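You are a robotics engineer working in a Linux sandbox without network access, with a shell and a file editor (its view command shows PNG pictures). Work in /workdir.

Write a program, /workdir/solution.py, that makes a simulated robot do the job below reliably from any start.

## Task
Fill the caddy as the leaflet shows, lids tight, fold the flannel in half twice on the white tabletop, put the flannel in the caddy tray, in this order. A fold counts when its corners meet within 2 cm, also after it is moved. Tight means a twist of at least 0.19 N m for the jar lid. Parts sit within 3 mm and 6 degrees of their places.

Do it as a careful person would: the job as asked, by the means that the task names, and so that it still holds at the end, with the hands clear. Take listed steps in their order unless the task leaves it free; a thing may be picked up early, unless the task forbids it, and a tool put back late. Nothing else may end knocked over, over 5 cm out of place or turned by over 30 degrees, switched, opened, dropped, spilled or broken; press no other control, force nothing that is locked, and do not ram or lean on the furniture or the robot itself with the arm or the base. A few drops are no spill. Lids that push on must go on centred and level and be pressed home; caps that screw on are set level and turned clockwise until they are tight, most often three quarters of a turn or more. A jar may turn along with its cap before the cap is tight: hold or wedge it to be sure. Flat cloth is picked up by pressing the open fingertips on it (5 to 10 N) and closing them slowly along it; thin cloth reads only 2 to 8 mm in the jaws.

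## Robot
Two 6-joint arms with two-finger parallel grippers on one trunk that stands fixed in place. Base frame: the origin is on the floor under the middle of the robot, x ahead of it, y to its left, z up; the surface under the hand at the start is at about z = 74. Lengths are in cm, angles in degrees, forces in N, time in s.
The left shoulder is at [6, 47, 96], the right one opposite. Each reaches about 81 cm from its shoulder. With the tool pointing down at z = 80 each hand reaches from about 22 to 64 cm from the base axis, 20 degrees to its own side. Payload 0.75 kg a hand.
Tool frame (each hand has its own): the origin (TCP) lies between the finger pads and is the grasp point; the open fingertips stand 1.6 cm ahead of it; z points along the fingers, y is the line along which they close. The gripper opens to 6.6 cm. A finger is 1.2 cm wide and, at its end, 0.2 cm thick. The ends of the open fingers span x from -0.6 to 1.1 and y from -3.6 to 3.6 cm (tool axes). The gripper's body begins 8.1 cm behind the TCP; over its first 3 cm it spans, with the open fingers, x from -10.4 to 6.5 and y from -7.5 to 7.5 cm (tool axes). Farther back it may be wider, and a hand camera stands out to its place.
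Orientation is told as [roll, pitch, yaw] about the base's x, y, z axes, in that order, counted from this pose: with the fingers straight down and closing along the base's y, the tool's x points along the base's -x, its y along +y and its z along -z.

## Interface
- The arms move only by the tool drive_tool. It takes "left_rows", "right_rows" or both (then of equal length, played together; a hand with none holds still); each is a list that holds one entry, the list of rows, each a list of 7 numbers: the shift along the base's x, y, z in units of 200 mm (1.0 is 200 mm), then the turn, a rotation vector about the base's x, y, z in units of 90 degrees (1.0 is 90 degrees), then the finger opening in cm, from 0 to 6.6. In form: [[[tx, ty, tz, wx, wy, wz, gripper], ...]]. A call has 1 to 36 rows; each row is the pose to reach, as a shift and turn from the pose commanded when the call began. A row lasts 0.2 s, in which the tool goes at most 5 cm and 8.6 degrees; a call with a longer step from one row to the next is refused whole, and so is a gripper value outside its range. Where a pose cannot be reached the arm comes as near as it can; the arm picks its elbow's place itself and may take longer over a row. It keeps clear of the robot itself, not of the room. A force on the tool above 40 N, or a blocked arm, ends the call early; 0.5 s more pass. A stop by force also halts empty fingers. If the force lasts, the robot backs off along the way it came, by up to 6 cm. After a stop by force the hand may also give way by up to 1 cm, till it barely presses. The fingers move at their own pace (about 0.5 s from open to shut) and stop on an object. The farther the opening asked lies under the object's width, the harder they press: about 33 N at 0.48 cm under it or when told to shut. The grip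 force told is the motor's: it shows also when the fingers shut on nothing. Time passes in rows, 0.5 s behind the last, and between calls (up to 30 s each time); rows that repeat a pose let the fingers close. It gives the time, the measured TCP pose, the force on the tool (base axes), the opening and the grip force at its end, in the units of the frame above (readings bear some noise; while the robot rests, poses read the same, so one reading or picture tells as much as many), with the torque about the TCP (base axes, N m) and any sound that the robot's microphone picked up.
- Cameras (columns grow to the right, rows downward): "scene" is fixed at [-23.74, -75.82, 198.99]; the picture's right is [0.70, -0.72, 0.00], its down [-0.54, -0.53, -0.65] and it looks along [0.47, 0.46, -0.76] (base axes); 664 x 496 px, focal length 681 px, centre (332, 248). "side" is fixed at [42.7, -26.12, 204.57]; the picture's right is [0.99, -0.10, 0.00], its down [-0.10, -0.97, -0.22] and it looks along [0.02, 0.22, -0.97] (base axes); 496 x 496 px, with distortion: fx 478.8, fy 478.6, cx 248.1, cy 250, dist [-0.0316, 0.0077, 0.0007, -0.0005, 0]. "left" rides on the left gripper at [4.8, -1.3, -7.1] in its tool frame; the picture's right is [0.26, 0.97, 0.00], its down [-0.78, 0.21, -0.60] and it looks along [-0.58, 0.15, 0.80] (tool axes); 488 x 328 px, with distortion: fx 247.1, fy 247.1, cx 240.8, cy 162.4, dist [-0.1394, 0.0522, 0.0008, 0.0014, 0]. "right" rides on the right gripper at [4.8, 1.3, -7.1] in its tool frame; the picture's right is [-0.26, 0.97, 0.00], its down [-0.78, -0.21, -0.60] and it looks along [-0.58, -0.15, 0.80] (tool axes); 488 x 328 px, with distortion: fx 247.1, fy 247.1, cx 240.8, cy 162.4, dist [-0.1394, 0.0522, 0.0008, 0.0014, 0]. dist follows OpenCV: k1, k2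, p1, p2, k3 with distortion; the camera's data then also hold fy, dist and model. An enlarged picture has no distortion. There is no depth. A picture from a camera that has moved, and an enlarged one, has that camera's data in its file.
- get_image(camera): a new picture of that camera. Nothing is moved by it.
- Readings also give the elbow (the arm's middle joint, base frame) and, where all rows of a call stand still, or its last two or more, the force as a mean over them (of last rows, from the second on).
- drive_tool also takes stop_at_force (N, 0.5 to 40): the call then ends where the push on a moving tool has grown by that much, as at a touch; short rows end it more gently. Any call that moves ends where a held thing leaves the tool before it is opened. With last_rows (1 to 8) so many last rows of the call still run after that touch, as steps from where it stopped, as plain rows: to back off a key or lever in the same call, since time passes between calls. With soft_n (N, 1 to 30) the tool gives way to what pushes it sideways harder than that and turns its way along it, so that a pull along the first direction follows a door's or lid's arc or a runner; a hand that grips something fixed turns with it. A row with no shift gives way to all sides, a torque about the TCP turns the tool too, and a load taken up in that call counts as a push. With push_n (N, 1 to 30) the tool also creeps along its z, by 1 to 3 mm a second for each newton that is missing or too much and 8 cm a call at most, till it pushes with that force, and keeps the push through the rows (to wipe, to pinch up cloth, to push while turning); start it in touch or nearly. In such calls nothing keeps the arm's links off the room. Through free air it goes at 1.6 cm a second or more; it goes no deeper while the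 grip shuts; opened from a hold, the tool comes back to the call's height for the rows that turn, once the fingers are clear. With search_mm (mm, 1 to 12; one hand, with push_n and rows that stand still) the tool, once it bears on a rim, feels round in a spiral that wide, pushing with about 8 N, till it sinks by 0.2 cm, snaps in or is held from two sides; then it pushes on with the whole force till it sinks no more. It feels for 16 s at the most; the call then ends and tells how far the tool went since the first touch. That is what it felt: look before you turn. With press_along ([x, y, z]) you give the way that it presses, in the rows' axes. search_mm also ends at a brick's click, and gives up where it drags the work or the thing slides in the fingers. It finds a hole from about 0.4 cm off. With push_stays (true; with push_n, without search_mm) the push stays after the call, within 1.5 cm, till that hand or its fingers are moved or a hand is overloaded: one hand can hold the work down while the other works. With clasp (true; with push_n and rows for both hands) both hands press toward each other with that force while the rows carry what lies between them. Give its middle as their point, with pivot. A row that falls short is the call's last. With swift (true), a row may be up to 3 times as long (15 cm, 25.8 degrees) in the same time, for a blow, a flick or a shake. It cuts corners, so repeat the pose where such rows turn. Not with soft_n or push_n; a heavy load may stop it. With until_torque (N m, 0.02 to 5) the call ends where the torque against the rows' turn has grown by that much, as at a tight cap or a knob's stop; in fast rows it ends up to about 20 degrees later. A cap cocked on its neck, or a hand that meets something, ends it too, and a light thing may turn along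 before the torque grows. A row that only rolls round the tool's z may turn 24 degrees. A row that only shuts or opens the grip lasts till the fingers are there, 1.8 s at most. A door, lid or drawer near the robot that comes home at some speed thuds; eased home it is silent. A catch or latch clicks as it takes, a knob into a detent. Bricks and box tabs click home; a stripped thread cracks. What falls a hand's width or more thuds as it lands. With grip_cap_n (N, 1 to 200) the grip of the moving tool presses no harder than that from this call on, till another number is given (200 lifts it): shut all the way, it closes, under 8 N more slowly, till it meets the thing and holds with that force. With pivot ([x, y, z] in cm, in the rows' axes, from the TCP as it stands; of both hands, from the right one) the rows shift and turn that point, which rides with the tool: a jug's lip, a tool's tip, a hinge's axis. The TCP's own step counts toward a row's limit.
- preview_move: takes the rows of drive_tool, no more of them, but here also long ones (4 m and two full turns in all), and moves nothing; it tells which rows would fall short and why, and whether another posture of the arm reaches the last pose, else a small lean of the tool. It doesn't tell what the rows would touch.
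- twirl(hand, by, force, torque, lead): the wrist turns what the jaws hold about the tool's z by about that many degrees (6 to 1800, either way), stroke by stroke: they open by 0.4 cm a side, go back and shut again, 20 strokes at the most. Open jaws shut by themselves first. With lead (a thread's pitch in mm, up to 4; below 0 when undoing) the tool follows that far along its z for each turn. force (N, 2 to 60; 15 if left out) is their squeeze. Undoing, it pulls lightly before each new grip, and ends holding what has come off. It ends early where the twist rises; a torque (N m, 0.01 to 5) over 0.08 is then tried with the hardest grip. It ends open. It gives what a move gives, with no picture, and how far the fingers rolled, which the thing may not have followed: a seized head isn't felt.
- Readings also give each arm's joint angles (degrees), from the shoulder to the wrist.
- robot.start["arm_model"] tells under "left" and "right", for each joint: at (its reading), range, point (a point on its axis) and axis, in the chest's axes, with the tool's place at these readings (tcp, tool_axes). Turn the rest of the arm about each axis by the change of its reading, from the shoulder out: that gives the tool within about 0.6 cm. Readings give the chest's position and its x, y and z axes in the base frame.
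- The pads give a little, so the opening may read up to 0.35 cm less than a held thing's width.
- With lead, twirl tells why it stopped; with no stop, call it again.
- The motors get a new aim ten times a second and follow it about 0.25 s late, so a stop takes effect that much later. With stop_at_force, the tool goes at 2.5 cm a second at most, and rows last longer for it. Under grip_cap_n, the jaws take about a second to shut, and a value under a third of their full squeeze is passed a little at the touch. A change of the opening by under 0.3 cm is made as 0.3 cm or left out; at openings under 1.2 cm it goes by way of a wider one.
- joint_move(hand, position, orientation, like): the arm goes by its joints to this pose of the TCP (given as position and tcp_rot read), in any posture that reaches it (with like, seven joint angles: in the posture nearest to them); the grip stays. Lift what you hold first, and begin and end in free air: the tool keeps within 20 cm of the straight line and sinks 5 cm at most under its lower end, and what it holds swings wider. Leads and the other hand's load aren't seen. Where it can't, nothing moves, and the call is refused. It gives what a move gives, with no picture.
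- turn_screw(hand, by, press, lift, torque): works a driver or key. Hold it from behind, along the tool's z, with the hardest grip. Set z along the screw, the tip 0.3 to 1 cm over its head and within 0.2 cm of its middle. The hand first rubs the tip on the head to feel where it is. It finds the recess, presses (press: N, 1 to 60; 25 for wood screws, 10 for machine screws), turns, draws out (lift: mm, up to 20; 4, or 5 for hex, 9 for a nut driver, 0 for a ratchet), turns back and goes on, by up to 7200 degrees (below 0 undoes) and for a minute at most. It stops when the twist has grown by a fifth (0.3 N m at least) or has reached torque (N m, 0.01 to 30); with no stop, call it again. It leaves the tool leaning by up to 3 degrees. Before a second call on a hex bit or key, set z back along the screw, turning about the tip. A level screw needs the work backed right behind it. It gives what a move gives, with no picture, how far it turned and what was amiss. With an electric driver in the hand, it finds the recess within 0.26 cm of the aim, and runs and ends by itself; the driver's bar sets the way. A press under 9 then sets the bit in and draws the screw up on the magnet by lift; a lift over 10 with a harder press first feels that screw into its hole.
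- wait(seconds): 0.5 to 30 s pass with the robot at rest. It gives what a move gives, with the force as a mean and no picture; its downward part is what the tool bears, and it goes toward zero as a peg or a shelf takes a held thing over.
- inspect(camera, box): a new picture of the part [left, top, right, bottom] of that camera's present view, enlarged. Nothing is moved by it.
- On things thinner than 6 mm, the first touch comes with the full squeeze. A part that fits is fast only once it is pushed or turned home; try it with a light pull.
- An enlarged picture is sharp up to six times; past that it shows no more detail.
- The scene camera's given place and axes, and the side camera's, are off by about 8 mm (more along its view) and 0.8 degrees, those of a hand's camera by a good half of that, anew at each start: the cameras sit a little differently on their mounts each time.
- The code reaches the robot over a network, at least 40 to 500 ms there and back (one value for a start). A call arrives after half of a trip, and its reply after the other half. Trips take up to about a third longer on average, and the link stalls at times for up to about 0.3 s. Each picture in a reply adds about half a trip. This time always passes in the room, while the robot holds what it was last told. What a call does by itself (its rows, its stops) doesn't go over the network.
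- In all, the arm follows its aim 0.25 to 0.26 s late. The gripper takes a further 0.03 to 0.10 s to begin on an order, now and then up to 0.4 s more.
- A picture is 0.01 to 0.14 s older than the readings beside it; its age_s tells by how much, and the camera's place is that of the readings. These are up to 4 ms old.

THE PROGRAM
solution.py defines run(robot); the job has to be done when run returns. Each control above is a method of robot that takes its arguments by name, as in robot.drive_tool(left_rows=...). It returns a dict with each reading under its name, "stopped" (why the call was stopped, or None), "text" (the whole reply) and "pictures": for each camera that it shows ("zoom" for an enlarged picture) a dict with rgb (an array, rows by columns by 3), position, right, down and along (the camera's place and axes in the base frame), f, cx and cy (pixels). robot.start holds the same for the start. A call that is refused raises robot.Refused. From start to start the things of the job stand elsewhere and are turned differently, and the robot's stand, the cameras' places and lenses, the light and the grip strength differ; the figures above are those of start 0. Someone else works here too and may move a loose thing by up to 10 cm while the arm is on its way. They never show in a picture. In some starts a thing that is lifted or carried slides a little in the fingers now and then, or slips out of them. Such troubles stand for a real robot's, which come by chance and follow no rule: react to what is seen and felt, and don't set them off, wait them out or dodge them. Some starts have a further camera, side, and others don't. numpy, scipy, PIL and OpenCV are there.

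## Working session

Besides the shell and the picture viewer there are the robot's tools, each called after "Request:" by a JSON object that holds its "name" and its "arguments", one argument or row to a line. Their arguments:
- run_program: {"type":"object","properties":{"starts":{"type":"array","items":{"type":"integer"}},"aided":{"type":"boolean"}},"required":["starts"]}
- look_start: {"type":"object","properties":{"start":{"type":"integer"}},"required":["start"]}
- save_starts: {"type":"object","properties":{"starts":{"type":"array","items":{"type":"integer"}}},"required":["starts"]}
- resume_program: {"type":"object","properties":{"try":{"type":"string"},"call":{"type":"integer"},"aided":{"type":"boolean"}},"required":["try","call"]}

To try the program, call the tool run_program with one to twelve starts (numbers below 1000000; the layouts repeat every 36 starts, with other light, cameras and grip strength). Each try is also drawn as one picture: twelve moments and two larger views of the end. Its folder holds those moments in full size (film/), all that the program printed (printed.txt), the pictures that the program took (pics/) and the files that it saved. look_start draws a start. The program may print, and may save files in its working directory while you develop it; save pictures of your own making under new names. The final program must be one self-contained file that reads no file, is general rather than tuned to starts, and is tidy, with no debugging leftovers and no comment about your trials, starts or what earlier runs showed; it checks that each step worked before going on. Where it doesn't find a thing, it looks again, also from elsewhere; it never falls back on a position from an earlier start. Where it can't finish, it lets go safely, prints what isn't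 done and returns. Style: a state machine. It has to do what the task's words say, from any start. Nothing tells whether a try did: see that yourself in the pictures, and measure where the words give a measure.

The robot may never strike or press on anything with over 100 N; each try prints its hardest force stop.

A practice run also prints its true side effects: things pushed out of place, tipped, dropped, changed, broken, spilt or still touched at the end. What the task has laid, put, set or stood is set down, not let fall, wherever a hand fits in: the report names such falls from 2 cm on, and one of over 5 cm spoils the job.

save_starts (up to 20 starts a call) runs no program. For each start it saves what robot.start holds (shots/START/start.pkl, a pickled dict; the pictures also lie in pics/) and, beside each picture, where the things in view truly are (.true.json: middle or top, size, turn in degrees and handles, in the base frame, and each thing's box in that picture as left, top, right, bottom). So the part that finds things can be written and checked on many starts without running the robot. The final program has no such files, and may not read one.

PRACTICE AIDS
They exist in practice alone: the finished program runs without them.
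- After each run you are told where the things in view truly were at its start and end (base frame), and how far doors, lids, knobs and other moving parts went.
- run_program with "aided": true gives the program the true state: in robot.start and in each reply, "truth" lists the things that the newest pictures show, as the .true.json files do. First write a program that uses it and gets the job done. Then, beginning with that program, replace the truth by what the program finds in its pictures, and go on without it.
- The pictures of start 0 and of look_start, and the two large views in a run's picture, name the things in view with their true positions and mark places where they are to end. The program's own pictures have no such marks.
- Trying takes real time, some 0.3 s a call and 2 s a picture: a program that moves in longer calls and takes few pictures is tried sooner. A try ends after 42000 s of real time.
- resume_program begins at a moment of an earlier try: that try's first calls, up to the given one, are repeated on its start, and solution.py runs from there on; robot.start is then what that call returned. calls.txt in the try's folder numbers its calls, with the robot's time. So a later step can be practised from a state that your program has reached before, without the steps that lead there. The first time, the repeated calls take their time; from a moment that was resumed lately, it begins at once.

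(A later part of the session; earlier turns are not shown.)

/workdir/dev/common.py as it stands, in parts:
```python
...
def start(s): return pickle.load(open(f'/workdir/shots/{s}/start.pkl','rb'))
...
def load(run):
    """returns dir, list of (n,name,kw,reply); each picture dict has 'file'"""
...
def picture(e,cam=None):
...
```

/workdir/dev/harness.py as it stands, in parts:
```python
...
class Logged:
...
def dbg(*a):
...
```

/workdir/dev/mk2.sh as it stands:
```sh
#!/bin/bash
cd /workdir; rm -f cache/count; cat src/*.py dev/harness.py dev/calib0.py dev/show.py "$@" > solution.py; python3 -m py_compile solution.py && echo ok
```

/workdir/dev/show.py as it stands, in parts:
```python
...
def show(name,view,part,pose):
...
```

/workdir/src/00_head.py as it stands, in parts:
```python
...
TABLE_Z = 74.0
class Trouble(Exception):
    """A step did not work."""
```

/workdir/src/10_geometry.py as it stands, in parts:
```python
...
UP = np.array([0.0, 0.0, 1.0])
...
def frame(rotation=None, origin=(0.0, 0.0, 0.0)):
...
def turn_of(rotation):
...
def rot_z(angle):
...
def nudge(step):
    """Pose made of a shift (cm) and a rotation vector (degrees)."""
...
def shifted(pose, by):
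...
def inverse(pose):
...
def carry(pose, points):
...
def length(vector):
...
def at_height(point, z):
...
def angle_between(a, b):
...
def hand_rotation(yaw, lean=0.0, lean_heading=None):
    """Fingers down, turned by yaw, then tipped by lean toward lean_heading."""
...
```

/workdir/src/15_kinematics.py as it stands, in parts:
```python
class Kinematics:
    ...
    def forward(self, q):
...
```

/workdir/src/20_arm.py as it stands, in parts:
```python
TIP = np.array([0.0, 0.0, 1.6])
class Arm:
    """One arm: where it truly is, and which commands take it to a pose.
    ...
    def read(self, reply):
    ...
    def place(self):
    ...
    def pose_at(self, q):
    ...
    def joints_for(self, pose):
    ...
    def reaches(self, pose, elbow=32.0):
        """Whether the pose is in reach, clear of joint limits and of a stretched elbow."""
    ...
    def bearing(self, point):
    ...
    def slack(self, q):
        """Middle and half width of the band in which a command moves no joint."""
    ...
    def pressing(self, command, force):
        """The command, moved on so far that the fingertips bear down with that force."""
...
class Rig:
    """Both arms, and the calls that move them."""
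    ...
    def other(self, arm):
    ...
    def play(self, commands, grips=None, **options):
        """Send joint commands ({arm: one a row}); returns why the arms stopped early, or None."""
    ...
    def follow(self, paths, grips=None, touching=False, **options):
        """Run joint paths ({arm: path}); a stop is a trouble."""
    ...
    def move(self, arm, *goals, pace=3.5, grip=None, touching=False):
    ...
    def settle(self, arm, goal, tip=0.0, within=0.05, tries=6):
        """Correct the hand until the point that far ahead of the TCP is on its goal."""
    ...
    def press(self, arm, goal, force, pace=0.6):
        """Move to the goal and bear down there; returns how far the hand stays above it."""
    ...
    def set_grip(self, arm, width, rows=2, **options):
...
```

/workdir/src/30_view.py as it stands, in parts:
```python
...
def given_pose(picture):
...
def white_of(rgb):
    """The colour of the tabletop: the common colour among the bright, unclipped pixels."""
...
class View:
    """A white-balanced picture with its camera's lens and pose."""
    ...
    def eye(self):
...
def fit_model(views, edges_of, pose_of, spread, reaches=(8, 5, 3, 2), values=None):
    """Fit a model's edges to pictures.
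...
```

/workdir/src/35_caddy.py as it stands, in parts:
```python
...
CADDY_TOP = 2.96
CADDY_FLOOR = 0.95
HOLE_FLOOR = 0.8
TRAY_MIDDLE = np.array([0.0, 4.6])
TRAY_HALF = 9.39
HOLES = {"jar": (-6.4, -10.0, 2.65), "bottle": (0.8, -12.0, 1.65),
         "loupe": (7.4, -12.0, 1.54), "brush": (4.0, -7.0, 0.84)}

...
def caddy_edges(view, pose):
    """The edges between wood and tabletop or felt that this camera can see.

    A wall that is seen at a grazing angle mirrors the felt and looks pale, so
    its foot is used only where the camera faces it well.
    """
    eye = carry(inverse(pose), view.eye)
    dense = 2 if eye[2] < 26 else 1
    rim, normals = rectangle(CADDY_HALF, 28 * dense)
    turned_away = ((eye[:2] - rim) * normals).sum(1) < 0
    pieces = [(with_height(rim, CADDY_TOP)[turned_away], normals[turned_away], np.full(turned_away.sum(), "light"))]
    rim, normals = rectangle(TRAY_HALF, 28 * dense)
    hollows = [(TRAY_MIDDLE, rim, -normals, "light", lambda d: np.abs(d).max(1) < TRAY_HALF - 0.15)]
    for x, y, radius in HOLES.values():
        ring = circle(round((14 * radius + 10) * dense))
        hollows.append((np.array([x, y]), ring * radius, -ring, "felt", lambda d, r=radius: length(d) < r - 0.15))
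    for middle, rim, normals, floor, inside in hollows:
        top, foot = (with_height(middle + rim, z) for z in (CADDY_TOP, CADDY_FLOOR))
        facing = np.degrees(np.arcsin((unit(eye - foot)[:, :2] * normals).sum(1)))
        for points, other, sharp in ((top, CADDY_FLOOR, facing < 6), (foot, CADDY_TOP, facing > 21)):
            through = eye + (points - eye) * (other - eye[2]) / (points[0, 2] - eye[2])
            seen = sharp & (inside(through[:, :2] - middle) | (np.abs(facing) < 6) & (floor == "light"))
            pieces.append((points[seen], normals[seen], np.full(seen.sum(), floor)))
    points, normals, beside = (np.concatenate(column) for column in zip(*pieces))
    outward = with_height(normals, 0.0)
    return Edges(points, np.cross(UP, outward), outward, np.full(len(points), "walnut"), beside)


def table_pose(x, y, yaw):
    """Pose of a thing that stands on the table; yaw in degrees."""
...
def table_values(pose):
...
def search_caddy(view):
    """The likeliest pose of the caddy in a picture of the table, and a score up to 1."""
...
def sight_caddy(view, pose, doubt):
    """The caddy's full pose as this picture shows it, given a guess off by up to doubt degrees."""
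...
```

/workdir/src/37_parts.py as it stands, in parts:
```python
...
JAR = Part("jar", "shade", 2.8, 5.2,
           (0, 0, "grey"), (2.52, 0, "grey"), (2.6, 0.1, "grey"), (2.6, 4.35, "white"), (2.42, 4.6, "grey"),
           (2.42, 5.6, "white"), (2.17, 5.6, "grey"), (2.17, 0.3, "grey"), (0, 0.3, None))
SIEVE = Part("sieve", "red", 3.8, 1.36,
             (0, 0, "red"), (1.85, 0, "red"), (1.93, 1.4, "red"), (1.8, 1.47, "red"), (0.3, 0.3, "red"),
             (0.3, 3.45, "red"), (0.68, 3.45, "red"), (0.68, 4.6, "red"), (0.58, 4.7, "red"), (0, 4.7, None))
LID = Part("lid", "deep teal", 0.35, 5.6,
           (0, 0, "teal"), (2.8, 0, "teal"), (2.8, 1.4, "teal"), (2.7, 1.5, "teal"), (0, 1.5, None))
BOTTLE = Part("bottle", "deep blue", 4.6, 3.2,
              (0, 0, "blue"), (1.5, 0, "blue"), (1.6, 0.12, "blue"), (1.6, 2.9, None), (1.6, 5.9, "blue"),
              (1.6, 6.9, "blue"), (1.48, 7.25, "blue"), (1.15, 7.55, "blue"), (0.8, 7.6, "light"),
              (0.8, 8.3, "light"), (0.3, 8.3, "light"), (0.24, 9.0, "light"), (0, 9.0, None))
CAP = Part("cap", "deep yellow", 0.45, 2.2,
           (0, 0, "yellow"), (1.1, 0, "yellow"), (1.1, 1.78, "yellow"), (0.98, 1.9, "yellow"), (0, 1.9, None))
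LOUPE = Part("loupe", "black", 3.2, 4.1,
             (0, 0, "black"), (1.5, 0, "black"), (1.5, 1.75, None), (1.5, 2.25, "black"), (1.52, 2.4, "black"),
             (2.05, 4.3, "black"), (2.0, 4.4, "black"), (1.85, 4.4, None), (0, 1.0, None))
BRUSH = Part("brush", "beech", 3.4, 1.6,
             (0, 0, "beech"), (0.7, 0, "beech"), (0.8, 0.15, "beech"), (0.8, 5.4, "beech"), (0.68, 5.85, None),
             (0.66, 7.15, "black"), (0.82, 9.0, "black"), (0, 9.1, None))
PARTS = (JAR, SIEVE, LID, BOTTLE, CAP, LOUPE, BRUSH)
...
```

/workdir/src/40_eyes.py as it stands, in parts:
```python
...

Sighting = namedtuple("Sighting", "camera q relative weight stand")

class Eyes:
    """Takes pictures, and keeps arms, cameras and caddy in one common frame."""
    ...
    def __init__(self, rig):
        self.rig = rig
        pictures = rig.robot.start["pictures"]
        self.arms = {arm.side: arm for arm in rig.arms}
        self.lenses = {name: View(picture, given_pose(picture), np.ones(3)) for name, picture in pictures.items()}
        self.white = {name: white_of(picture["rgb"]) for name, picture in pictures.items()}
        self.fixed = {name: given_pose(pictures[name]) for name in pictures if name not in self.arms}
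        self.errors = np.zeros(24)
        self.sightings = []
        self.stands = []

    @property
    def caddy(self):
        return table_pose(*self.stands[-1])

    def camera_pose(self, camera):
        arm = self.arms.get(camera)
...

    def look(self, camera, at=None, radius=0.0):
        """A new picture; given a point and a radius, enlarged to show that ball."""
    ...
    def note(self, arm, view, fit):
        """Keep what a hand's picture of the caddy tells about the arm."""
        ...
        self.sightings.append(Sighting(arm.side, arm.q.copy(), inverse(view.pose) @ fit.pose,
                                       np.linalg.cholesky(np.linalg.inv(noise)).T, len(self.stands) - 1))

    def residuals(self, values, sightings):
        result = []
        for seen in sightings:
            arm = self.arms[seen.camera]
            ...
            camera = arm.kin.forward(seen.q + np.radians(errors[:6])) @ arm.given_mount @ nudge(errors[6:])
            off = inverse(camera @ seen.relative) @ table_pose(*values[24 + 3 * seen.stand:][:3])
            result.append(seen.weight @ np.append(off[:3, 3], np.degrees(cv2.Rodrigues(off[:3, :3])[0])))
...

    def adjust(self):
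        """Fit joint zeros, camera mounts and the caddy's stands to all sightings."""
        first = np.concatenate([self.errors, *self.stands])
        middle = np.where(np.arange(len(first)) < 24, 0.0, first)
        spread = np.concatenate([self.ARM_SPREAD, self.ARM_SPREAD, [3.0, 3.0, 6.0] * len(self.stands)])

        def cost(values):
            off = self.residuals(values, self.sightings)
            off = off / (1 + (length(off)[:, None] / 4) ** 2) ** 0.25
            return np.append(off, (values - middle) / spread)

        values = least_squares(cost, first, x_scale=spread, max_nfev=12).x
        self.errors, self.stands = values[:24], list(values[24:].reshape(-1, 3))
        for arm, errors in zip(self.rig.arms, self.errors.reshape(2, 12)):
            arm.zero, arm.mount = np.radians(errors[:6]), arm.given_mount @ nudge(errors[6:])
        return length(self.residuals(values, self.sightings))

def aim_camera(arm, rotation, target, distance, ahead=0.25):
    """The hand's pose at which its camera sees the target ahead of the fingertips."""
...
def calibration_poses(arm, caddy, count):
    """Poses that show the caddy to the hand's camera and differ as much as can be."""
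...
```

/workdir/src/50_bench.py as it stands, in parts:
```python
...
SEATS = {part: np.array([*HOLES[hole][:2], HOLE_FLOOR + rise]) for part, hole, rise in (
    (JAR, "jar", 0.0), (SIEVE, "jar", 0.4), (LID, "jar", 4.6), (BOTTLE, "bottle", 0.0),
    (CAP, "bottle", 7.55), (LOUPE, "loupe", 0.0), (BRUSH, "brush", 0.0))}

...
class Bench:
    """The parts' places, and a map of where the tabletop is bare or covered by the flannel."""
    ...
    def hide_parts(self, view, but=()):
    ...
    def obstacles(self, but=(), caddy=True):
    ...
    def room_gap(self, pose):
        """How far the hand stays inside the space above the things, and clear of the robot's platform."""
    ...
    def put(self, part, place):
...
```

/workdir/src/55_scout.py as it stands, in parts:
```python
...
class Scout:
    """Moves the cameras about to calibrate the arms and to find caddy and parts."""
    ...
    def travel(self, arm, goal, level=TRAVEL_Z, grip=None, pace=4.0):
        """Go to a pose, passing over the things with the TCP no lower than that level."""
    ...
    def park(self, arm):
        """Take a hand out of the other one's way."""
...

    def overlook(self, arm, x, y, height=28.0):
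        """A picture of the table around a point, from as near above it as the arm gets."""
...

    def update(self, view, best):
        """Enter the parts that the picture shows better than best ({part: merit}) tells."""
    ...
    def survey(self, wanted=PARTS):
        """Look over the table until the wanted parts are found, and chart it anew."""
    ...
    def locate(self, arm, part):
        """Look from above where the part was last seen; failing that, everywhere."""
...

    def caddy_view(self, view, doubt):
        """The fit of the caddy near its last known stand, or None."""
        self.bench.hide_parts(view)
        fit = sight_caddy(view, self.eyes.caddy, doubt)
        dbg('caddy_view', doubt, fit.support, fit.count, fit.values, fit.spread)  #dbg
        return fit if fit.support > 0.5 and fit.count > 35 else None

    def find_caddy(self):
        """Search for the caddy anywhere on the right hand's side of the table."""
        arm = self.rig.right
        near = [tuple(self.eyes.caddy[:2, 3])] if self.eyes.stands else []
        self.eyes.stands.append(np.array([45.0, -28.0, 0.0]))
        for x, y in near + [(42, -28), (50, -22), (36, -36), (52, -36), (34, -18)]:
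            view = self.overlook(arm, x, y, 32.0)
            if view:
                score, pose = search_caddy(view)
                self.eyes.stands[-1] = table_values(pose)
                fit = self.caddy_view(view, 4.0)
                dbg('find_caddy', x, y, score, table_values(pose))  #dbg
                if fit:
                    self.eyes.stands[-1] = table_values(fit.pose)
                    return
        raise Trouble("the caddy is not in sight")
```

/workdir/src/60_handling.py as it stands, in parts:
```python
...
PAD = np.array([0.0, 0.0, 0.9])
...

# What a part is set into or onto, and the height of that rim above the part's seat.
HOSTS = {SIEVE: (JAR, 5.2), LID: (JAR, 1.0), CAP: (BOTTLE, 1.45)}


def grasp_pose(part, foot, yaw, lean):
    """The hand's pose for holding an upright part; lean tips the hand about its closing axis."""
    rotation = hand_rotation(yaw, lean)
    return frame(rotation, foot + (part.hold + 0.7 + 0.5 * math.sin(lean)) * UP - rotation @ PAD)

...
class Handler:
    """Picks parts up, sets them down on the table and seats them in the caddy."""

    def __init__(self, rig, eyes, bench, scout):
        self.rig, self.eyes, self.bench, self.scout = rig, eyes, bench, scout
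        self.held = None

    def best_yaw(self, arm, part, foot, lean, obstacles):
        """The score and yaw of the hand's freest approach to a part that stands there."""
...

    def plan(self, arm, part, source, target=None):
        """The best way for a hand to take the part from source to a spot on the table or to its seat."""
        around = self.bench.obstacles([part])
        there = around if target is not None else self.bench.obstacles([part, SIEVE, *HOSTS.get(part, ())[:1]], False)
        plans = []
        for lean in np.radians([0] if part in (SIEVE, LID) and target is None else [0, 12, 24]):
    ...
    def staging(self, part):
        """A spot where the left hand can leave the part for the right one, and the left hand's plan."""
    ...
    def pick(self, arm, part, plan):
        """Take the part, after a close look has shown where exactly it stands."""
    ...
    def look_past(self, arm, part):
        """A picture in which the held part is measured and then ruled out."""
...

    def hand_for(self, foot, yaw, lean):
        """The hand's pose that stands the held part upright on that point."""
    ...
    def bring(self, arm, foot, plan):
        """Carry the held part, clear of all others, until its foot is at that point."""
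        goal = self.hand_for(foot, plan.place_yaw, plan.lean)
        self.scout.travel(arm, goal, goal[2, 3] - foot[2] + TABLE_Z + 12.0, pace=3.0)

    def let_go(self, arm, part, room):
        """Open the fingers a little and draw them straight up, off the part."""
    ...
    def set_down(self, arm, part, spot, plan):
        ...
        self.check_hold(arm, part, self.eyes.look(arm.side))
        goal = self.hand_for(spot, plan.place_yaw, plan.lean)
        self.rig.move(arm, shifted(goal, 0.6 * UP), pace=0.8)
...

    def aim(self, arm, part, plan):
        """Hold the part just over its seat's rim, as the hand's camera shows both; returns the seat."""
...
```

```bash
cd /workdir; python3 - <<'E'
def sub(f,a,b):
    s=open(f).read(); assert a in s,(f,a); open(f,'w').write(s.replace(a,b))
f='src/35_caddy.py'
sub(f,'CADDY_FLOOR = 0.95\n','HOLLOW_TOP = 2.9\nCADDY_FLOOR = 0.95\n')
sub(f,'TRAY_HALF = 9.39','TRAY_HALF = 9.36')
sub(f,'-10.0, 2.65), "bottle": (0.8, -12.0, 1.65)','-10.0, 2.62), "bottle": (0.8, -12.0, 1.63)')
sub(f,'1.54), "brush": (4.0, -7.0, 0.84)','1.52), "brush": (4.0, -7.0, 0.84)')
sub(f,'for z in (CADDY_TOP, CADDY_FLOOR))','for z in (HOLLOW_TOP, CADDY_FLOOR))')
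sub(f,'(foot, CADDY_TOP, facing > 21)','(foot, HOLLOW_TOP, facing > 21)')
f='src/50_bench.py'
sub(f,'(LID, "jar", 4.6)','(LID, "jar", 4.5)'); sub(f,'(CAP, "bottle", 7.55)','(CAP, "bottle", 7.7)')
f='src/40_eyes.py'
sub(f,'''        self.lenses = {name: View(picture, given_pose(picture), np.ones(3)) for name, picture in pictures.items()}
        self.white = {name: white_of(picture["rgb"]) for name, picture in pictures.items()}
        self.fixed = {name: given_pose(pictures[name]) for name in pictures if name not in self.arms}
        self.errors = np.zeros(24)
        self.sightings = []
        self.stands = []
''','''        self.lenses = {name: View(picture, given_pose(picture), np.ones(3)) for name, picture in pictures.items()}
        self.white = {name: white_of(picture["rgb"]) for name, picture in pictures.items()}
        self.fixed = {name: given_pose(pictures[name]) for name in pictures if name not in self.arms}
        self.errors = np.zeros(24)
        self.sightings = []
        self.caddy = None
''')
sub(f,'''    @property
    def caddy(self):
        return table_pose(*self.stands[-1])

''','')
sub(f,'"camera q relative weight stand"','"camera q relative weight"')
sub(f,''',
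                                       np.linalg.cholesky(np.linalg.inv(noise)).T, len(self.stands) - 1))''',''',
                                       np.linalg.cholesky(np.linalg.inv(noise)).T))''')
sub(f,'def residuals(self, values, sightings):','def residuals(self, values):')
sub(f,'for seen in sightings:','for seen in self.sightings:')
sub(f,'values[24 + 3 * seen.stand:][:3]','values[24:]')
sub(f,'''the caddy's stands to all sightings."""
        first = np.concatenate([self.errors, *self.stands])''','''the caddy's stand to all sightings; returns the worst misfit."""
        first = np.concatenate([self.errors, table_values(self.caddy)])''')
sub(f,'[3.0, 3.0, 6.0] * len(self.stands)','[3.0, 3.0, 6.0]')
sub(f,'self.residuals(values, self.sightings)\n            off','self.residuals(values)\n            off')
sub(f,'self.errors, self.stands = values[:24], list(values[24:].reshape(-1, 3))','self.errors, self.caddy = values[:24], table_pose(*values[24:])')
sub(f,'return length(self.residuals(values, self.sightings))','return length(self.residuals(values)).max()')
s=open('src/55_scout.py').read(); a=s.index('    def caddy_view')
s=s[:a]+'''    def caddy_view(self, view, doubt):
        """The fit of the caddy near its last known stand, or None."""
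        self.bench.hide_parts(view)
        fit = sight_caddy(view, self.eyes.caddy, doubt)
        dbg('caddy_view', doubt, fit.support, fit.count, fit.values, fit.spread)  #dbg
        tilt = angle_between(fit.pose[:3, 2], UP)
        return fit if fit.support > 0.6 and fit.count > 35 and tilt < 3 + doubt else None

    def find_caddy(self, look=None):
        """Search for the caddy anywhere on the right hand's side of the table."""
        arm, last = self.rig.right, self.eyes.caddy
        near = [] if last is None else [tuple(last[:2, 3])]
        for x, y in near + [(42, -28), (50, -22), (36, -36), (52, -36), (34, -18)]:
            if not self.hover(arm, x, y, 32.0):
                continue
            view = look() if look else self.eyes.look(arm.side)
            score, self.eyes.caddy = search_caddy(view)
            fit = self.caddy_view(view, 4.0)
            dbg('find_caddy', x, y, score, table_values(self.eyes.caddy))  #dbg
            if fit and fit.count > 90:
                self.eyes.caddy = table_pose(*table_values(fit.pose))
                return
            self.eyes.caddy = last
        raise Trouble("the caddy is not in sight")

    def calibrate(self):
        """Show the caddy to each hand's camera from many sides, and fit the arms to the pictures."""
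        self.eyes.sightings = []
        self.find_caddy()
        for arm in (self.rig.right, self.rig.left):
            self.park(self.rig.other(arm))
            seen, misfit = 0, 0.0
            for pose in calibration_poses(arm, self.eyes.caddy, 8):
                self.rig.move(arm, pose, pace=4.5)
                view = self.eyes.look(arm.side, carry(self.eyes.caddy, 2 * UP), 26.0 if seen < 2 else 21.0)
                fit = sight_caddy(view, self.eyes.caddy, 9.0 if seen < 2 else 5.0)
                if fit.support > 0.6 and fit.count > 60:
                    self.eyes.note(arm, view, fit)
                    seen, misfit = seen + 1, self.eyes.adjust()
                dbg('calib', arm.side, arm.place, fit.support, fit.count, misfit, table_values(self.eyes.caddy))  #dbg
            if seen < 6 or misfit > 6:
                raise Trouble("the pictures of the caddy do not agree")
'''
a=s.index('    def overlook'); b=s.index('    def update')
s=s[:a]+'''    def hover(self, arm, x, y, height):
        """Bring the camera as near above a point of the table as the arm gets; False if it cannot."""
        yaw = math.radians(-15 if arm is self.rig.left else 15)
        target = np.array([x, y, TABLE_Z])
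        for lean in np.radians([0, 10, 20, 30, 40]):
            pose = aim_camera(arm, hand_rotation(yaw, lean, arm.bearing(target)), target, height + 8.0, 0.36)
            if arm.reaches(pose, 36) and self.bench.room_gap(pose) > 0:
                if abs(y) < 25 or y * arm.kin.shoulder[1] < 0:
                    self.park(self.rig.other(arm))
                self.travel(arm, pose, pace=4.5)
                return True
        return False

    def overlook(self, arm, x, y, height=28.0):
        return self.eyes.look(arm.side) if self.hover(arm, x, y, height) else None

'''+s[b:]
open('src/55_scout.py','w').write(s)
s=open('src/60_handling.py').read(); a=s.index('    def aim(')
s=s[:a].rstrip()+'\n'
s=s.replace('''
# What a part is set into or onto, and the height of that rim above the part's seat.
HOSTS = {SIEVE: (JAR, 5.2), LID: (JAR, 1.0), CAP: (BOTTLE, 1.45)}
''','''
# What a part is set into or onto, and the height of that rim above the part's seat.
HOSTS = {SIEVE: (JAR, 5.2), LID: (JAR, 1.1), CAP: (BOTTLE, 1.3)}
''').replace('"""Picks parts up, sets them down on the table and seats them in the caddy."""','"""Picks parts up and sets them down on the table."""')
open('src/60_handling.py','w').write(s)
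open('src/62_fitting.py','w').write('''class Fitter(Handler):
    """Seats the parts in the caddy, with the right hand."""

    TIGHT = 0.30
    NUDGES = 0.14 * np.array([(0, 0), (0, 0), (1, 0), (-1, 0), (0, 1), (0, -1)])

    def approach(self, arm, part, plan):
        """Carry the part over its seat, wherever the caddy now stands; returns the plan that suits."""
        for _ in range(3):
            self.bring(arm, at_height(self.bench.seat(part), TABLE_Z + 13.0 + 2.0 * (part is CAP)), plan)
            fit = self.scout.caddy_view(self.look_past(arm, part), 4.0)
            if fit:
                dbg('high', carry(fit.pose, SEATS[part]) - self.bench.seat(part), np.degrees(turn_of(fit.pose[:3, :3] @ self.eyes.caddy[:3, :3].T)))  #dbg
                self.eyes.caddy = table_pose(*table_values(fit.pose))
                return plan
            self.scout.find_caddy(lambda: self.look_past(arm, part))
            score, yaw = self.best_yaw(arm, part, self.bench.seat(part), plan.lean, self.around_seat(part))
            if score < 0:
                raise Trouble(f"the {part.name}'s seat cannot be reached with this grip")
            plan = plan._replace(place_yaw=yaw)
        raise Trouble("the caddy is not where it was")

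    def refit_caddy(self, view, part):
        """The caddy's pose as a close picture shows it around the part's seat."""
        self.bench.hide_parts(view)
        about = frame(None, self.bench.seat(part))
        fit = fit_model([view], caddy_edges, lambda v: about @ nudge(v) @ inverse(about) @ self.eyes.caddy,
                        [0.2, 0.2, 0.12, 0.3, 0.3, 0.3], (8, 6, 4, 3, 2))
        dbg('low', fit.values, fit.spread, fit.support, fit.count)  #dbg
        show('caddy', view, None, fit.pose)  #dbg
        if fit.support < 0.5:
            raise Trouble("the caddy is not where it was")
        return fit.pose

    def enter(self, arm, part, plan):
        """Lower the part past the rim of its seat; returns the hand's pose for the seated part."""
        rig, rim = self.rig, HOSTS.get(part, (None, CADDY_TOP - HOLE_FLOOR))[1]
        for nudged in self.NUDGES:
            rig.move(arm, self.hand_for(self.bench.seat(part) + (rim + 2.2) * UP, plan), pace=2.0)
            seat = carry(self.refit_caddy(self.look_past(arm, part), part), SEATS[part])
            goal = self.hand_for(seat + rot_z(plan.place_yaw)[:, :2] @ nudged, plan)
            rig.move(arm, shifted(goal, (rim + 0.9) * UP), pace=1.2)
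            miss = rig.settle(arm, shifted(goal, (rim + 0.4) * UP), self.held[2, 3])
            above = rig.press(arm, shifted(goal, (rim - 0.8) * UP), 0.0, 0.35)
            dbg('enter', part.name, miss, above, carry(arm.pose, self.held[:3, 3]) - seat, arm.force)  #dbg
            if above < 0.5:
                return goal
            rig.move(arm, shifted(arm.pose, 1.2 * UP), pace=0.8)
        raise Trouble(f"the {part.name} does not go into its seat")

    def insert(self, arm, part, plan):
        goal = self.enter(arm, part, self.approach(arm, part, plan))
        if part is LID:
            self.screw(arm, goal)
        else:
            above = self.rig.press(arm, shifted(goal, -0.2 * UP), 12.0 if part is CAP else 4.0, 0.7) - 0.2
            dbg('down', above, arm.place - goal[:3, 3], arm.force)  #dbg
            if above > 0.9:
                raise Trouble(f"the {part.name} is stuck on its way down")
        self.let_go(arm, part, 0.35 if part is SIEVE else 0.6)
        self.bench.seated.append(part)
        if part is CAP:
            self.press_cap(arm, goal)

    def screw(self, arm, seated):
        """Turn the lid clockwise until it is tight, bearing down so that the jar stays put."""
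        rig, twists, turned = self.rig, [0.0] * 4, 0
        upright = arm.joints_for(seated)
        while np.mean(twists[-4:]) < self.TIGHT:
            if turned > 1300:
                raise Trouble("the lid does not get tight")
            if arm.q[5] > math.radians(140) or arm.place[2] < seated[2, 3] - 0.7:
                self.grip_again(arm, arm.pose_at(np.append(upright[:5], math.radians(-160))), turned)
            q = arm.joints_for(frame(seated[:3, :3], at_height(seated[:3, 3], arm.place[2])))
            force = min(13.0 + 55.0 * max(twists[-3:]), 27.0)
            command = np.append(arm.pressing(q + arm.slack(q)[0], force)[:5], arm.q[5])
            stop = rig.play({arm: [command + math.radians(step) * np.eye(6)[5] for step in (8, 16, 24)]})
            if stop:
                raise Trouble(stop)
            turned += 24
            twists.append(-arm.moment @ arm.kin.forward(arm.q)[:3, 2])
            dbg('turn', turned, force, 'lag', np.degrees(arm.lag[5]), 'tau', twists[-1], arm.force, arm.place - seated[:3, 3])  #dbg
        if turned < 200:
            raise Trouble("the lid is cocked on the jar")

    def grip_again(self, arm, seated, turned):
        """Let go of the lid, turn the wrist back and take it again."""
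        rig, goal = self.rig, shifted(seated, max(0.45 - turned / 1200, 0.0) * UP)
        rig.follow({arm: [arm.q] * 3}, {arm: Arm.OPEN})
        rig.move(arm, shifted(goal, 1.9 * UP + 0 * UP) if False else goal, pace=3.0)
        rig.settle(arm, goal, PAD[2], 0.08, 3)
        rig.set_grip(arm, LID.width - 0.3, 3)
        rig.set_grip(arm, 0.0)
        dbg('regrip', arm.width, arm.place - goal[:3, 3])  #dbg
        if abs(arm.width - LID.width + 0.15) > 0.45:
            raise Trouble("the lid is not in the jaws")

    def press_cap(self, arm, seated):
        """Press the cap home with the shut fingertips."""
        rig, top = self.rig, carry(seated, inverse(seated)[:3, :3] @ np.zeros(3))
'''.replace('shifted(goal, 1.9 * UP + 0 * UP) if False else goal','goal').split('    def press_cap')[0]+'''    def press_cap(self, arm, top, rotation):
        """Press the cap home with the shut fingertips."""
        rig, goal = self.rig, frame(rotation, top - rotation @ TIP)
        rig.move(arm, shifted(goal, 1.2 * UP), pace=1.0, grip=0.0)
        rig.settle(arm, shifted(goal, 0.7 * UP), TIP[2], 0.1, 3)
        heights = []
        for force in (6.0, 14.0, 22.0, 30.0, 6.0):
            heights.append(rig.press(arm, shifted(goal, (heights[-1] if heights else -0.2) * UP), force) + (heights[-1] if heights else -0.2))
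            dbg('cap', force, arm.place - goal[:3, 3], arm.force)  #dbg
        rig.move(arm, shifted(goal, 3.0 * UP), pace=1.0, grip=Arm.OPEN)

    def check_seat(self, arm, part):
        """Look whether the part sits where it belongs."""
        view = self.eyes.look(arm.side)
        pose = self.bench.seat(part)
        fit = fit_model([view], part.edges, lambda v: frame(None, pose) @ nudge([*v, 0.0]), [0.3, 0.3, 0.4, 3.0, 3.0], (10, 6, 4, 3, 2))
        show('done', view, part, fit.pose)  #dbg
        caddy = self.refit_caddy(view, part)
        dbg('seated', part.name, fit.pose[:3, 3] - carry(caddy, SEATS[part]), fit.values[3:], fit.spread, fit.support, fit.count)  #dbg
''')
f='src/62_fitting.py'
sub(f,'''        self.let_go(arm, part, 0.35 if part is SIEVE else 0.6)
        self.bench.seated.append(part)
        if part is CAP:
            self.press_cap(arm, goal)
''','''        top = carry(goal, self.held[:3, 3]) + part.top * UP
        self.let_go(arm, part, 0.35 if part is SIEVE else 0.6)
        self.bench.seated.append(part)
        if part is CAP:
            self.press_cap(arm, top, goal[:3, :3])
        self.check_seat(arm, part)
''')
f='src/60_handling.py'
sub(f,'''        there = around if target is not None else self.bench.obstacles([part, SIEVE, *HOSTS.get(part, ())[:1]], False)
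''','''        there = around if target is not None else self.around_seat(part)
''')
sub(f,'''    def plan(self,''','''    def around_seat(self, part):
        return self.bench.obstacles([part, SIEVE, *HOSTS.get(part, ())[:1]], False)

    def plan(self,''')
sub(f,'def hand_for(self, foot, yaw, lean):','def hand_for(self, foot, plan):')
sub(f,'''        rotation = hand_rotation(yaw, lean)
        tilt =''','''        rotation = hand_rotation(plan.place_yaw, plan.lean)
        tilt =''')
s=open(f).read(); s=s.replace('plan.place_yaw, plan.lean)\n        self.scout','plan)\n        self.scout').replace('self.hand_for(spot, plan.place_yaw, plan.lean)','self.hand_for(spot, plan)'); open(f,'w').write(s)
E
grep -n "hand_for\|stands" src/*.py
cat > dev/calib0.py <<'E'
def cached_calibration(robot,rig,eyes,scout):
    key='/workdir/cache/c2_'+'_'.join(str(v) for v in robot.start['left_position']+robot.start['right_position'])
    if _os.path.exists(key):
        eyes.errors,eyes.caddy=_pk.load(open(key,'rb'))
        for arm,errors in zip(rig.arms,eyes.errors.reshape(2,12)): arm.zero,arm.mount=np.radians(errors[:6]),arm.given_mount@nudge(errors[6:])
    else:
        for k in range(3):
            try: scout.calibrate(); break
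            except Trouble as e: dbg('TROUBLE',e)
        _pk.dump((eyes.errors,eyes.caddy),open(key,'wb'))
def counter():
    f='/workdir/cache/count'; import fcntl
    with open(f,'a+') as h:
        fcntl.flock(h,fcntl.LOCK_EX); h.seek(0); n=len(h.read()); h.write('x')
    return n
E
cat > dev/exp34.py <<'E'
def tell(robot,eyes,*names):
    T=robot.truth; c=T['caddy']; M=inverse(table_pose(*c['centre'][:2],c['yaw']))
    for n in names: t=T[n]; dbg('TRUE',n,carry(M,t['centre']),t['centre'],t.get('tilt'),t.get('foot_top_z'))
NAME={JAR:'soaking jar',SIEVE:'ring sieve',LID:'jar lid',BOTTLE:'silver wash bottle',CAP:'bottle cap',LOUPE:'eye loupe',BRUSH:'ring brush'}
def main(robot):
    robot=Logged(robot); rig=Rig(robot); eyes=Eyes(rig); bench=Bench(eyes); scout=Scout(rig,eyes,bench); cached_calibration(robot,rig,eyes,scout); H=Fitter(rig,eyes,bench,scout); L,A=rig.arms
    scout.survey()
    for part in PARTS:
      for attempt in range(3):
        try:
            if part not in bench.loose: scout.survey([part])
            if H.plan(A,part,bench.loose[part]).score<.7:
                scout.locate(L,part); spot,plan=H.staging(part); dbg('spot',spot); H.pick(L,part,plan); H.set_down(L,part,spot,plan)
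            scout.locate(A,part); plan=H.plan(A,part,bench.loose[part]); H.pick(A,part,plan); H.insert(A,part,plan); tell(robot,eyes,NAME[part]); break
        except (Trouble,robot.Refused) as e:
            dbg('TROUBLE',robot.n,part.name,e,[(a.place,a.width) for a in rig.arms])
            for c in ('left','right','scene'): show('trouble',eyes.look(c),None,eyes.caddy)
            tell(robot,eyes,NAME[part])
            if part in bench.seated: break
            for a in rig.arms:
                if a.grip<6 and a.width>.5 and H.held is not None: return
                if a.place[2]<88: rig.set_grip(a,6.6); rig.move(a,shifted(a.pose,(90-a.place[2])*UP))
            H.held=None; bench.loose.pop(part,None)
    scout.park(A); eyes.look('scene'); tell(robot,eyes,*NAME.values())
E
dev/mk2.sh dev/exp34.py
```

```text
src/35_caddy.py:60:    """Pose of a thing that stands on the table; yaw in degrees."""
src/50_bench.py:1:# ---------------------------------------------------------------- what stands where
src/60_handling.py:28:        """The score and yaw of the hand's freest approach to a part that stands there."""
src/60_handling.py:68:        """Take the part, after a close look has shown where exactly it stands."""
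src/60_handling.py:116:    def hand_for(self, foot, plan):
src/60_handling.py:117:        """The hand's pose that stands the held part upright on that point."""
src/60_handling.py:126:        goal = self.hand_for(foot, plan)
src/60_handling.py:138:        goal = self.hand_for(spot, plan)
src/62_fitting.py:8:        """Carry the part over its seat, wherever the caddy now stands; returns the plan that suits."""
src/62_fitting.py:39:            rig.move(arm, self.hand_for(self.bench.seat(part) + (rim + 2.2) * UP, plan), pace=2.0)
src/62_fitting.py:41:            goal = self.hand_for(seat + rot_z(plan.place_yaw)[:, :2] @ nudged, plan)
ok
```

Request:
{"name": "run_program", "arguments": {
  "starts": [0,1,3,5,6,7],
  "aided": true
}}

```text
start 0: the program ran to its end; ended at 541 s after 397 calls; force stops 1, the hardest at 40 N; side effects: wash bottle is still touched; wash cap is still touched; soak jar is still touched; picture: runs/049_start0/film.png
truly, at the start (base frame, cm): caddy middle [44.4, -29.0, 75.5], turned -68.0 degrees; soaking jar middle [36.8, 34.5, 76.8], turned 49.0 degrees; ring sieve middle [37.9, 56.6, 76.3], turned -4.0 degrees; silver wash bottle middle [39.3, 24.6, 78.5], turned 122.0 degrees; eye loupe middle [27.8, 15.1, 76.2], turned 4.0 degrees; ring brush middle [43.7, 37.4, 78.5], turned -106.0 degrees; jar lid middle [26.2, 40.6, 74.7], turned 100.0 degrees; bottle cap middle [53.2, 44.6, 75.0], turned -69.0 degrees; flannel middle [48.2, 4.5, 74.2], its own corners [[31.9, 17.2, 74.1], [34.9, -11.2, 74.3], [64.5, -8.3, 74.1], [61.6, 20.2, 74.1]], 96% lying open; white tabletop top [56.2, 7.5, 74.0], turned -90.0 degrees; caddy tray top [48.7, -27.3, 74.8], turned -68.0 degrees; leaflet middle [75.6, -12.2, 87.3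], turned -93.0 degrees
truly, at the end (base frame, cm): caddy middle [44.4, -29.0, 75.5], turned -68.0 degrees; soaking jar middle [27.7, -49.9, 98.8], turned -63.0 degrees; ring sieve middle [27.7, -49.9, 98.7], turned -144.0 degrees; silver wash bottle middle [28.6, 4.1, 75.6], turned 21.0 degrees; eye loupe middle [27.8, 15.1, 76.2], turned 4.0 degrees; ring brush middle [43.7, 37.4, 78.5], turned -106.0 degrees; jar lid middle [24.4, -0.5, 74.7], turned 92.0 degrees; bottle cap middle [27.8, 6.5, 77.9], turned -109.0 degrees; flannel middle [48.2, 4.5, 74.2], its own corners [[31.9, 17.2, 74.1], [34.9, -11.2, 74.3], [64.5, -8.3, 74.1], [61.6, 20.2, 74.1]], 96% lying open; white tabletop top [56.2, 7.5, 74.0], turned -90.0 degrees; caddy tray top [48.7, -27.3, 74.8], turned -68.0 degrees

start 1: the program ran to its end; ended at 453 s after 254 calls; force stops 0; side effects: soak lid is still touched; picture: runs/049_start1/film.png
truly, at the start (base frame, cm): caddy middle [43.7, -30.3, 75.5], turned -100.0 degrees; soaking jar middle [26.3, 8.3, 76.8], turned -168.0 degrees; ring sieve middle [51.5, 47.1, 76.3], turned -28.0 degrees; silver wash bottle middle [37.1, 20.5, 78.5], turned -27.0 degrees; eye loupe middle [29.1, 29.6, 76.2], turned 163.0 degrees; ring brush middle [50.3, 30.3, 78.5], turned -105.0 degrees; jar lid middle [42.0, 34.7, 74.7], turned 83.0 degrees; bottle cap middle [27.8, 22.9, 75.0], turned -66.0 degrees; flannel middle [48.2, 4.5, 74.2], its own corners [[31.9, 17.2, 74.1], [34.9, -11.2, 74.3], [64.5, -8.3, 74.1], [61.6, 20.2, 74.1]], 96% lying open; white tabletop top [56.2, 7.5, 74.0], turned -90.0 degrees; caddy tray top [48.2, -31.1, 74.8], turned -100.0 degrees
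truly, at the end (base frame, cm): caddy middle [43.5, -30.4, 75.5], turned -100.0 degrees; soaking jar middle [34.7, -22.3, 77.6], turned 111.0 degrees; ring sieve middle [34.8, -22.4, 77.5], turned 146.0 degrees; silver wash bottle middle [37.1, 20.5, 78.5], turned -27.0 degrees; eye loupe middle [29.1, 29.6, 76.2], turned 163.0 degrees; ring brush middle [50.3, 30.3, 78.5], turned -105.0 degrees; jar lid middle [34.7, -22.3, 80.0], turned 157.0 degrees; bottle cap middle [27.8, 22.9, 75.0], turned -66.0 degrees; flannel middle [48.2, 4.5, 74.2], its own corners [[31.9, 17.2, 74.1], [34.9, -11.2, 74.3], [64.5, -8.3, 74.1], [61.6, 20.2, 74.1]], 96% lying open; white tabletop top [56.2, 7.5, 74.0], turned -90.0 degrees; caddy tray top [48.0, -31.1, 74.8], turned -100.0 degrees

start 3: the program ran to its end; ended at 911 s after 636 calls; force stops 5, the hardest at 43 N; side effects: wash cap on the floor; picture: runs/049_start3/film.png
truly, at the start (base frame, cm): caddy middle [41.8, -29.3, 75.5], turned -23.0 degrees; soaking jar middle [48.2, 29.2, 76.8], turned -158.0 degrees; ring sieve middle [60.0, 41.0, 76.3], turned 7.0 degrees; silver wash bottle middle [27.0, 12.1, 78.5], turned 128.0 degrees; eye loupe middle [34.7, 34.4, 76.2], turned -81.0 degrees; ring brush middle [29.8, 41.8, 78.5], turned -53.0 degrees; jar lid middle [46.7, 53.1, 74.7], turned 41.0 degrees; bottle cap middle [40.8, 40.8, 75.0], turned 143.0 degrees; flannel middle [50.0, 5.5, 74.2], its own corners [[34.7, 19.3, 74.1], [35.7, -9.2, 74.3], [65.3, -8.5, 74.1], [64.4, 20.2, 74.1]], 97% lying open; white tabletop top [56.2, 7.5, 74.0], turned -90.0 degrees; caddy tray top [43.5, -25.0, 74.8], turned -23.0 degrees
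truly, at the end (base frame, cm): caddy middle [41.8, -29.3, 75.5], turned -23.0 degrees; soaking jar middle [26.5, -41.9, 76.8], turned 79.0 degrees; ring sieve middle [26.3, -41.8, 76.7], turned -49.0 degrees; silver wash bottle middle [29.0, 17.5, 75.6], turned 161.0 degrees; eye loupe middle [31.9, 7.6, 76.2], turned -114.0 degrees; ring brush middle [35.0, -1.8, 78.7], turned -74.0 degrees; jar lid middle [27.0, 0.2, 74.7], turned 26.0 degrees; bottle cap middle [17.0, 16.2, 1.1], turned -80.0 degrees; flannel middle [50.0, 5.5, 74.2], its own corners [[34.7, 19.3, 74.1], [35.7, -9.2, 74.3], [65.3, -8.5, 74.1], [64.4, 20.2, 74.1]], 97% lying open; white tabletop top [56.2, 7.5, 74.0], turned -90.0 degrees; caddy tray top [43.6, -25.0, 74.8], turned -23.0 degrees; supply carton middle [80.5, 47.0, 79.0], turned -87.0 degrees

start 5: the program ran to its end; ended at 468 s after 272 calls; force stops 0; side effects: soak lid is still touched; picture: runs/049_start5/film.png
truly, at the start (base frame, cm): caddy middle [42.6, -23.0, 75.5], turned -103.0 degrees; soaking jar middle [37.6, 34.5, 76.8], turned 132.0 degrees; ring sieve middle [23.0, 14.5, 76.3], turned -157.0 degrees; silver wash bottle middle [47.4, 30.4, 78.5], turned -160.0 degrees; eye loupe middle [32.1, 26.0, 76.2], turned 107.0 degrees; ring brush middle [21.6, 41.1, 78.5], turned -73.0 degrees; jar lid middle [52.7, 47.9, 74.7], turned 97.0 degrees; bottle cap middle [38.5, 45.5, 75.0], turned -8.0 degrees; flannel middle [43.2, 9.5, 74.2], its own corners [[26.9, 22.2, 74.1], [29.9, -6.2, 74.3], [59.5, -3.3, 74.1], [56.6, 25.2, 74.1]], 96% lying open; white tabletop top [51.2, 12.5, 74.0], turned -90.0 degrees; caddy tray top [47.0, -24.0, 74.8], turned -103.0 degrees; leaflet middle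 [71.5, -2.9, 87.3], turned -89.0 degrees
truly, at the end (base frame, cm): caddy middle [42.6, -23.0, 75.5], turned -103.0 degrees; soaking jar middle [34.2, -14.4, 77.6], turned 20.0 degrees; ring sieve middle [34.2, -14.5, 77.5], turned -170.0 degrees; silver wash bottle middle [47.4, 30.4, 78.5], turned -160.0 degrees; eye loupe middle [32.1, 26.0, 76.2], turned 107.0 degrees; ring brush middle [21.6, 41.1, 78.5], turned -73.0 degrees; jar lid middle [34.3, -14.4, 80.0], turned 145.0 degrees; bottle cap middle [38.5, 45.5, 75.0], turned -8.0 degrees; flannel middle [43.2, 9.5, 74.2], its own corners [[26.9, 22.2, 74.1], [29.9, -6.2, 74.3], [59.5, -3.3, 74.1], [56.6, 25.2, 74.1]], 96% lying open; white tabletop top [51.2, 12.5, 74.0], turned -90.0 degrees; caddy tray top [47.0, -24.0, 74.8], turned -103.0 degrees; leaflet middle [71.5, -2.9, 87.3], turned -89.0 degrees

start 6: the program ran to its end; ended at 967 s after 542 calls; force stops 4, the hardest at 57 N; side effects: none; picture: runs/049_start6/film.png
truly, at the start (base frame, cm): caddy middle [42.5, -29.1, 75.5], turned -158.0 degrees; soaking jar middle [27.5, -2.1, 76.8], turned 59.0 degrees; ring sieve middle [37.2, 32.2, 76.3], turned 65.0 degrees; silver wash bottle middle [30.6, 27.2, 78.5], turned -51.0 degrees; eye loupe middle [57.7, 35.3, 76.2], turned 28.0 degrees; ring brush middle [27.8, 36.9, 78.5], turned -74.0 degrees; jar lid middle [34.7, 47.0, 74.7], turned -92.0 degrees; bottle cap middle [46.4, 26.8, 75.0], turned 111.0 degrees; flannel middle [49.7, 6.1, 74.2], its own corners [[33.7, 19.2, 74.1], [36.1, -9.3, 74.3], [65.7, -7.1, 74.1], [63.4, 21.5, 74.1]], 97% lying open; white tabletop top [56.2, 7.5, 74.0], turned -90.0 degrees; caddy tray top [44.2, -33.4,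 74.8], turned -158.0 degrees
truly, at the end (base frame, cm): caddy middle [42.4, -29.1, 75.5], turned -158.0 degrees; soaking jar middle [26.0, -8.7, 76.8], turned -24.0 degrees; ring sieve middle [26.1, -8.6, 76.7], turned -89.0 degrees; silver wash bottle middle [29.1, 11.7, 75.6], turned -13.0 degrees; eye loupe middle [31.2, -20.7, 77.0], turned -34.0 degrees; ring brush middle [36.2, -24.0, 79.3], turned -119.0 degrees; jar lid middle [26.8, 1.4, 74.7], turned -109.0 degrees; bottle cap middle [23.0, -13.6, 75.0], turned 133.0 degrees; flannel middle [49.7, 6.1, 74.2], its own corners [[33.7, 19.2, 74.1], [36.1, -9.3, 74.3], [65.7, -7.1, 74.1], [63.4, 21.5, 74.1]], 97% lying open; white tabletop top [56.2, 7.5, 74.0], turned -90.0 degrees; caddy tray top [44.1, -33.4, 74.8], turned -158.0 degrees

start 7: the program ran to its end; ended at 424 s after 263 calls; force stops 0; side effects: soak lid is still touched; picture: runs/049_start7/film.png
truly, at the start (base frame, cm): caddy middle [45.3, -28.9, 75.5], turned -8.0 degrees; soaking jar middle [57.2, 28.4, 76.8], turned -20.0 degrees; ring sieve middle [40.3, 46.4, 76.3], turned 124.0 degrees; silver wash bottle middle [48.5, 54.2, 78.5], turned 147.0 degrees; eye loupe middle [35.8, 21.9, 76.2], turned -58.0 degrees; ring brush middle [29.2, 34.6, 78.5], turned -107.0 degrees; jar lid middle [43.2, 29.1, 74.7], turned 175.0 degrees; bottle cap middle [31.4, 28.0, 75.0], turned 62.0 degrees; flannel middle [49.9, 5.5, 74.2], its own corners [[34.3, 19.0, 74.1], [35.9, -9.5, 74.3], [65.5, -8.1, 74.1], [64.0, 20.5, 74.1]], 96% lying open; white tabletop top [56.2, 7.5, 74.0], turned -90.0 degrees; caddy tray top [45.9, -24.3, 74.8], turned -8.0 degrees
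truly, at the end (base frame, cm): caddy middle [45.3, -28.9, 75.5], turned -8.0 degrees; soaking jar middle [37.6, -38.0, 77.6], turned -79.0 degrees; ring sieve middle [37.5, -37.9, 77.5], turned -29.0 degrees; silver wash bottle middle [48.5, 54.2, 78.5], turned 147.0 degrees; eye loupe middle [35.8, 21.9, 76.2], turned -58.0 degrees; ring brush middle [29.2, 34.6, 78.5], turned -107.0 degrees; jar lid middle [37.6, -38.0, 80.0], turned -114.0 degrees; bottle cap middle [31.4, 28.0, 75.0], turned 62.0 degrees; flannel middle [49.9, 5.5, 74.2], its own corners [[34.3, 19.0, 74.1], [35.9, -9.5, 74.3], [65.5, -8.1, 74.1], [64.0, 20.5, 74.1]], 96% lying open; white tabletop top [56.2, 7.5, 74.0], turned -90.0 degrees; caddy tray top [45.9, -24.4, 74.8], turned -8.0 degrees
```

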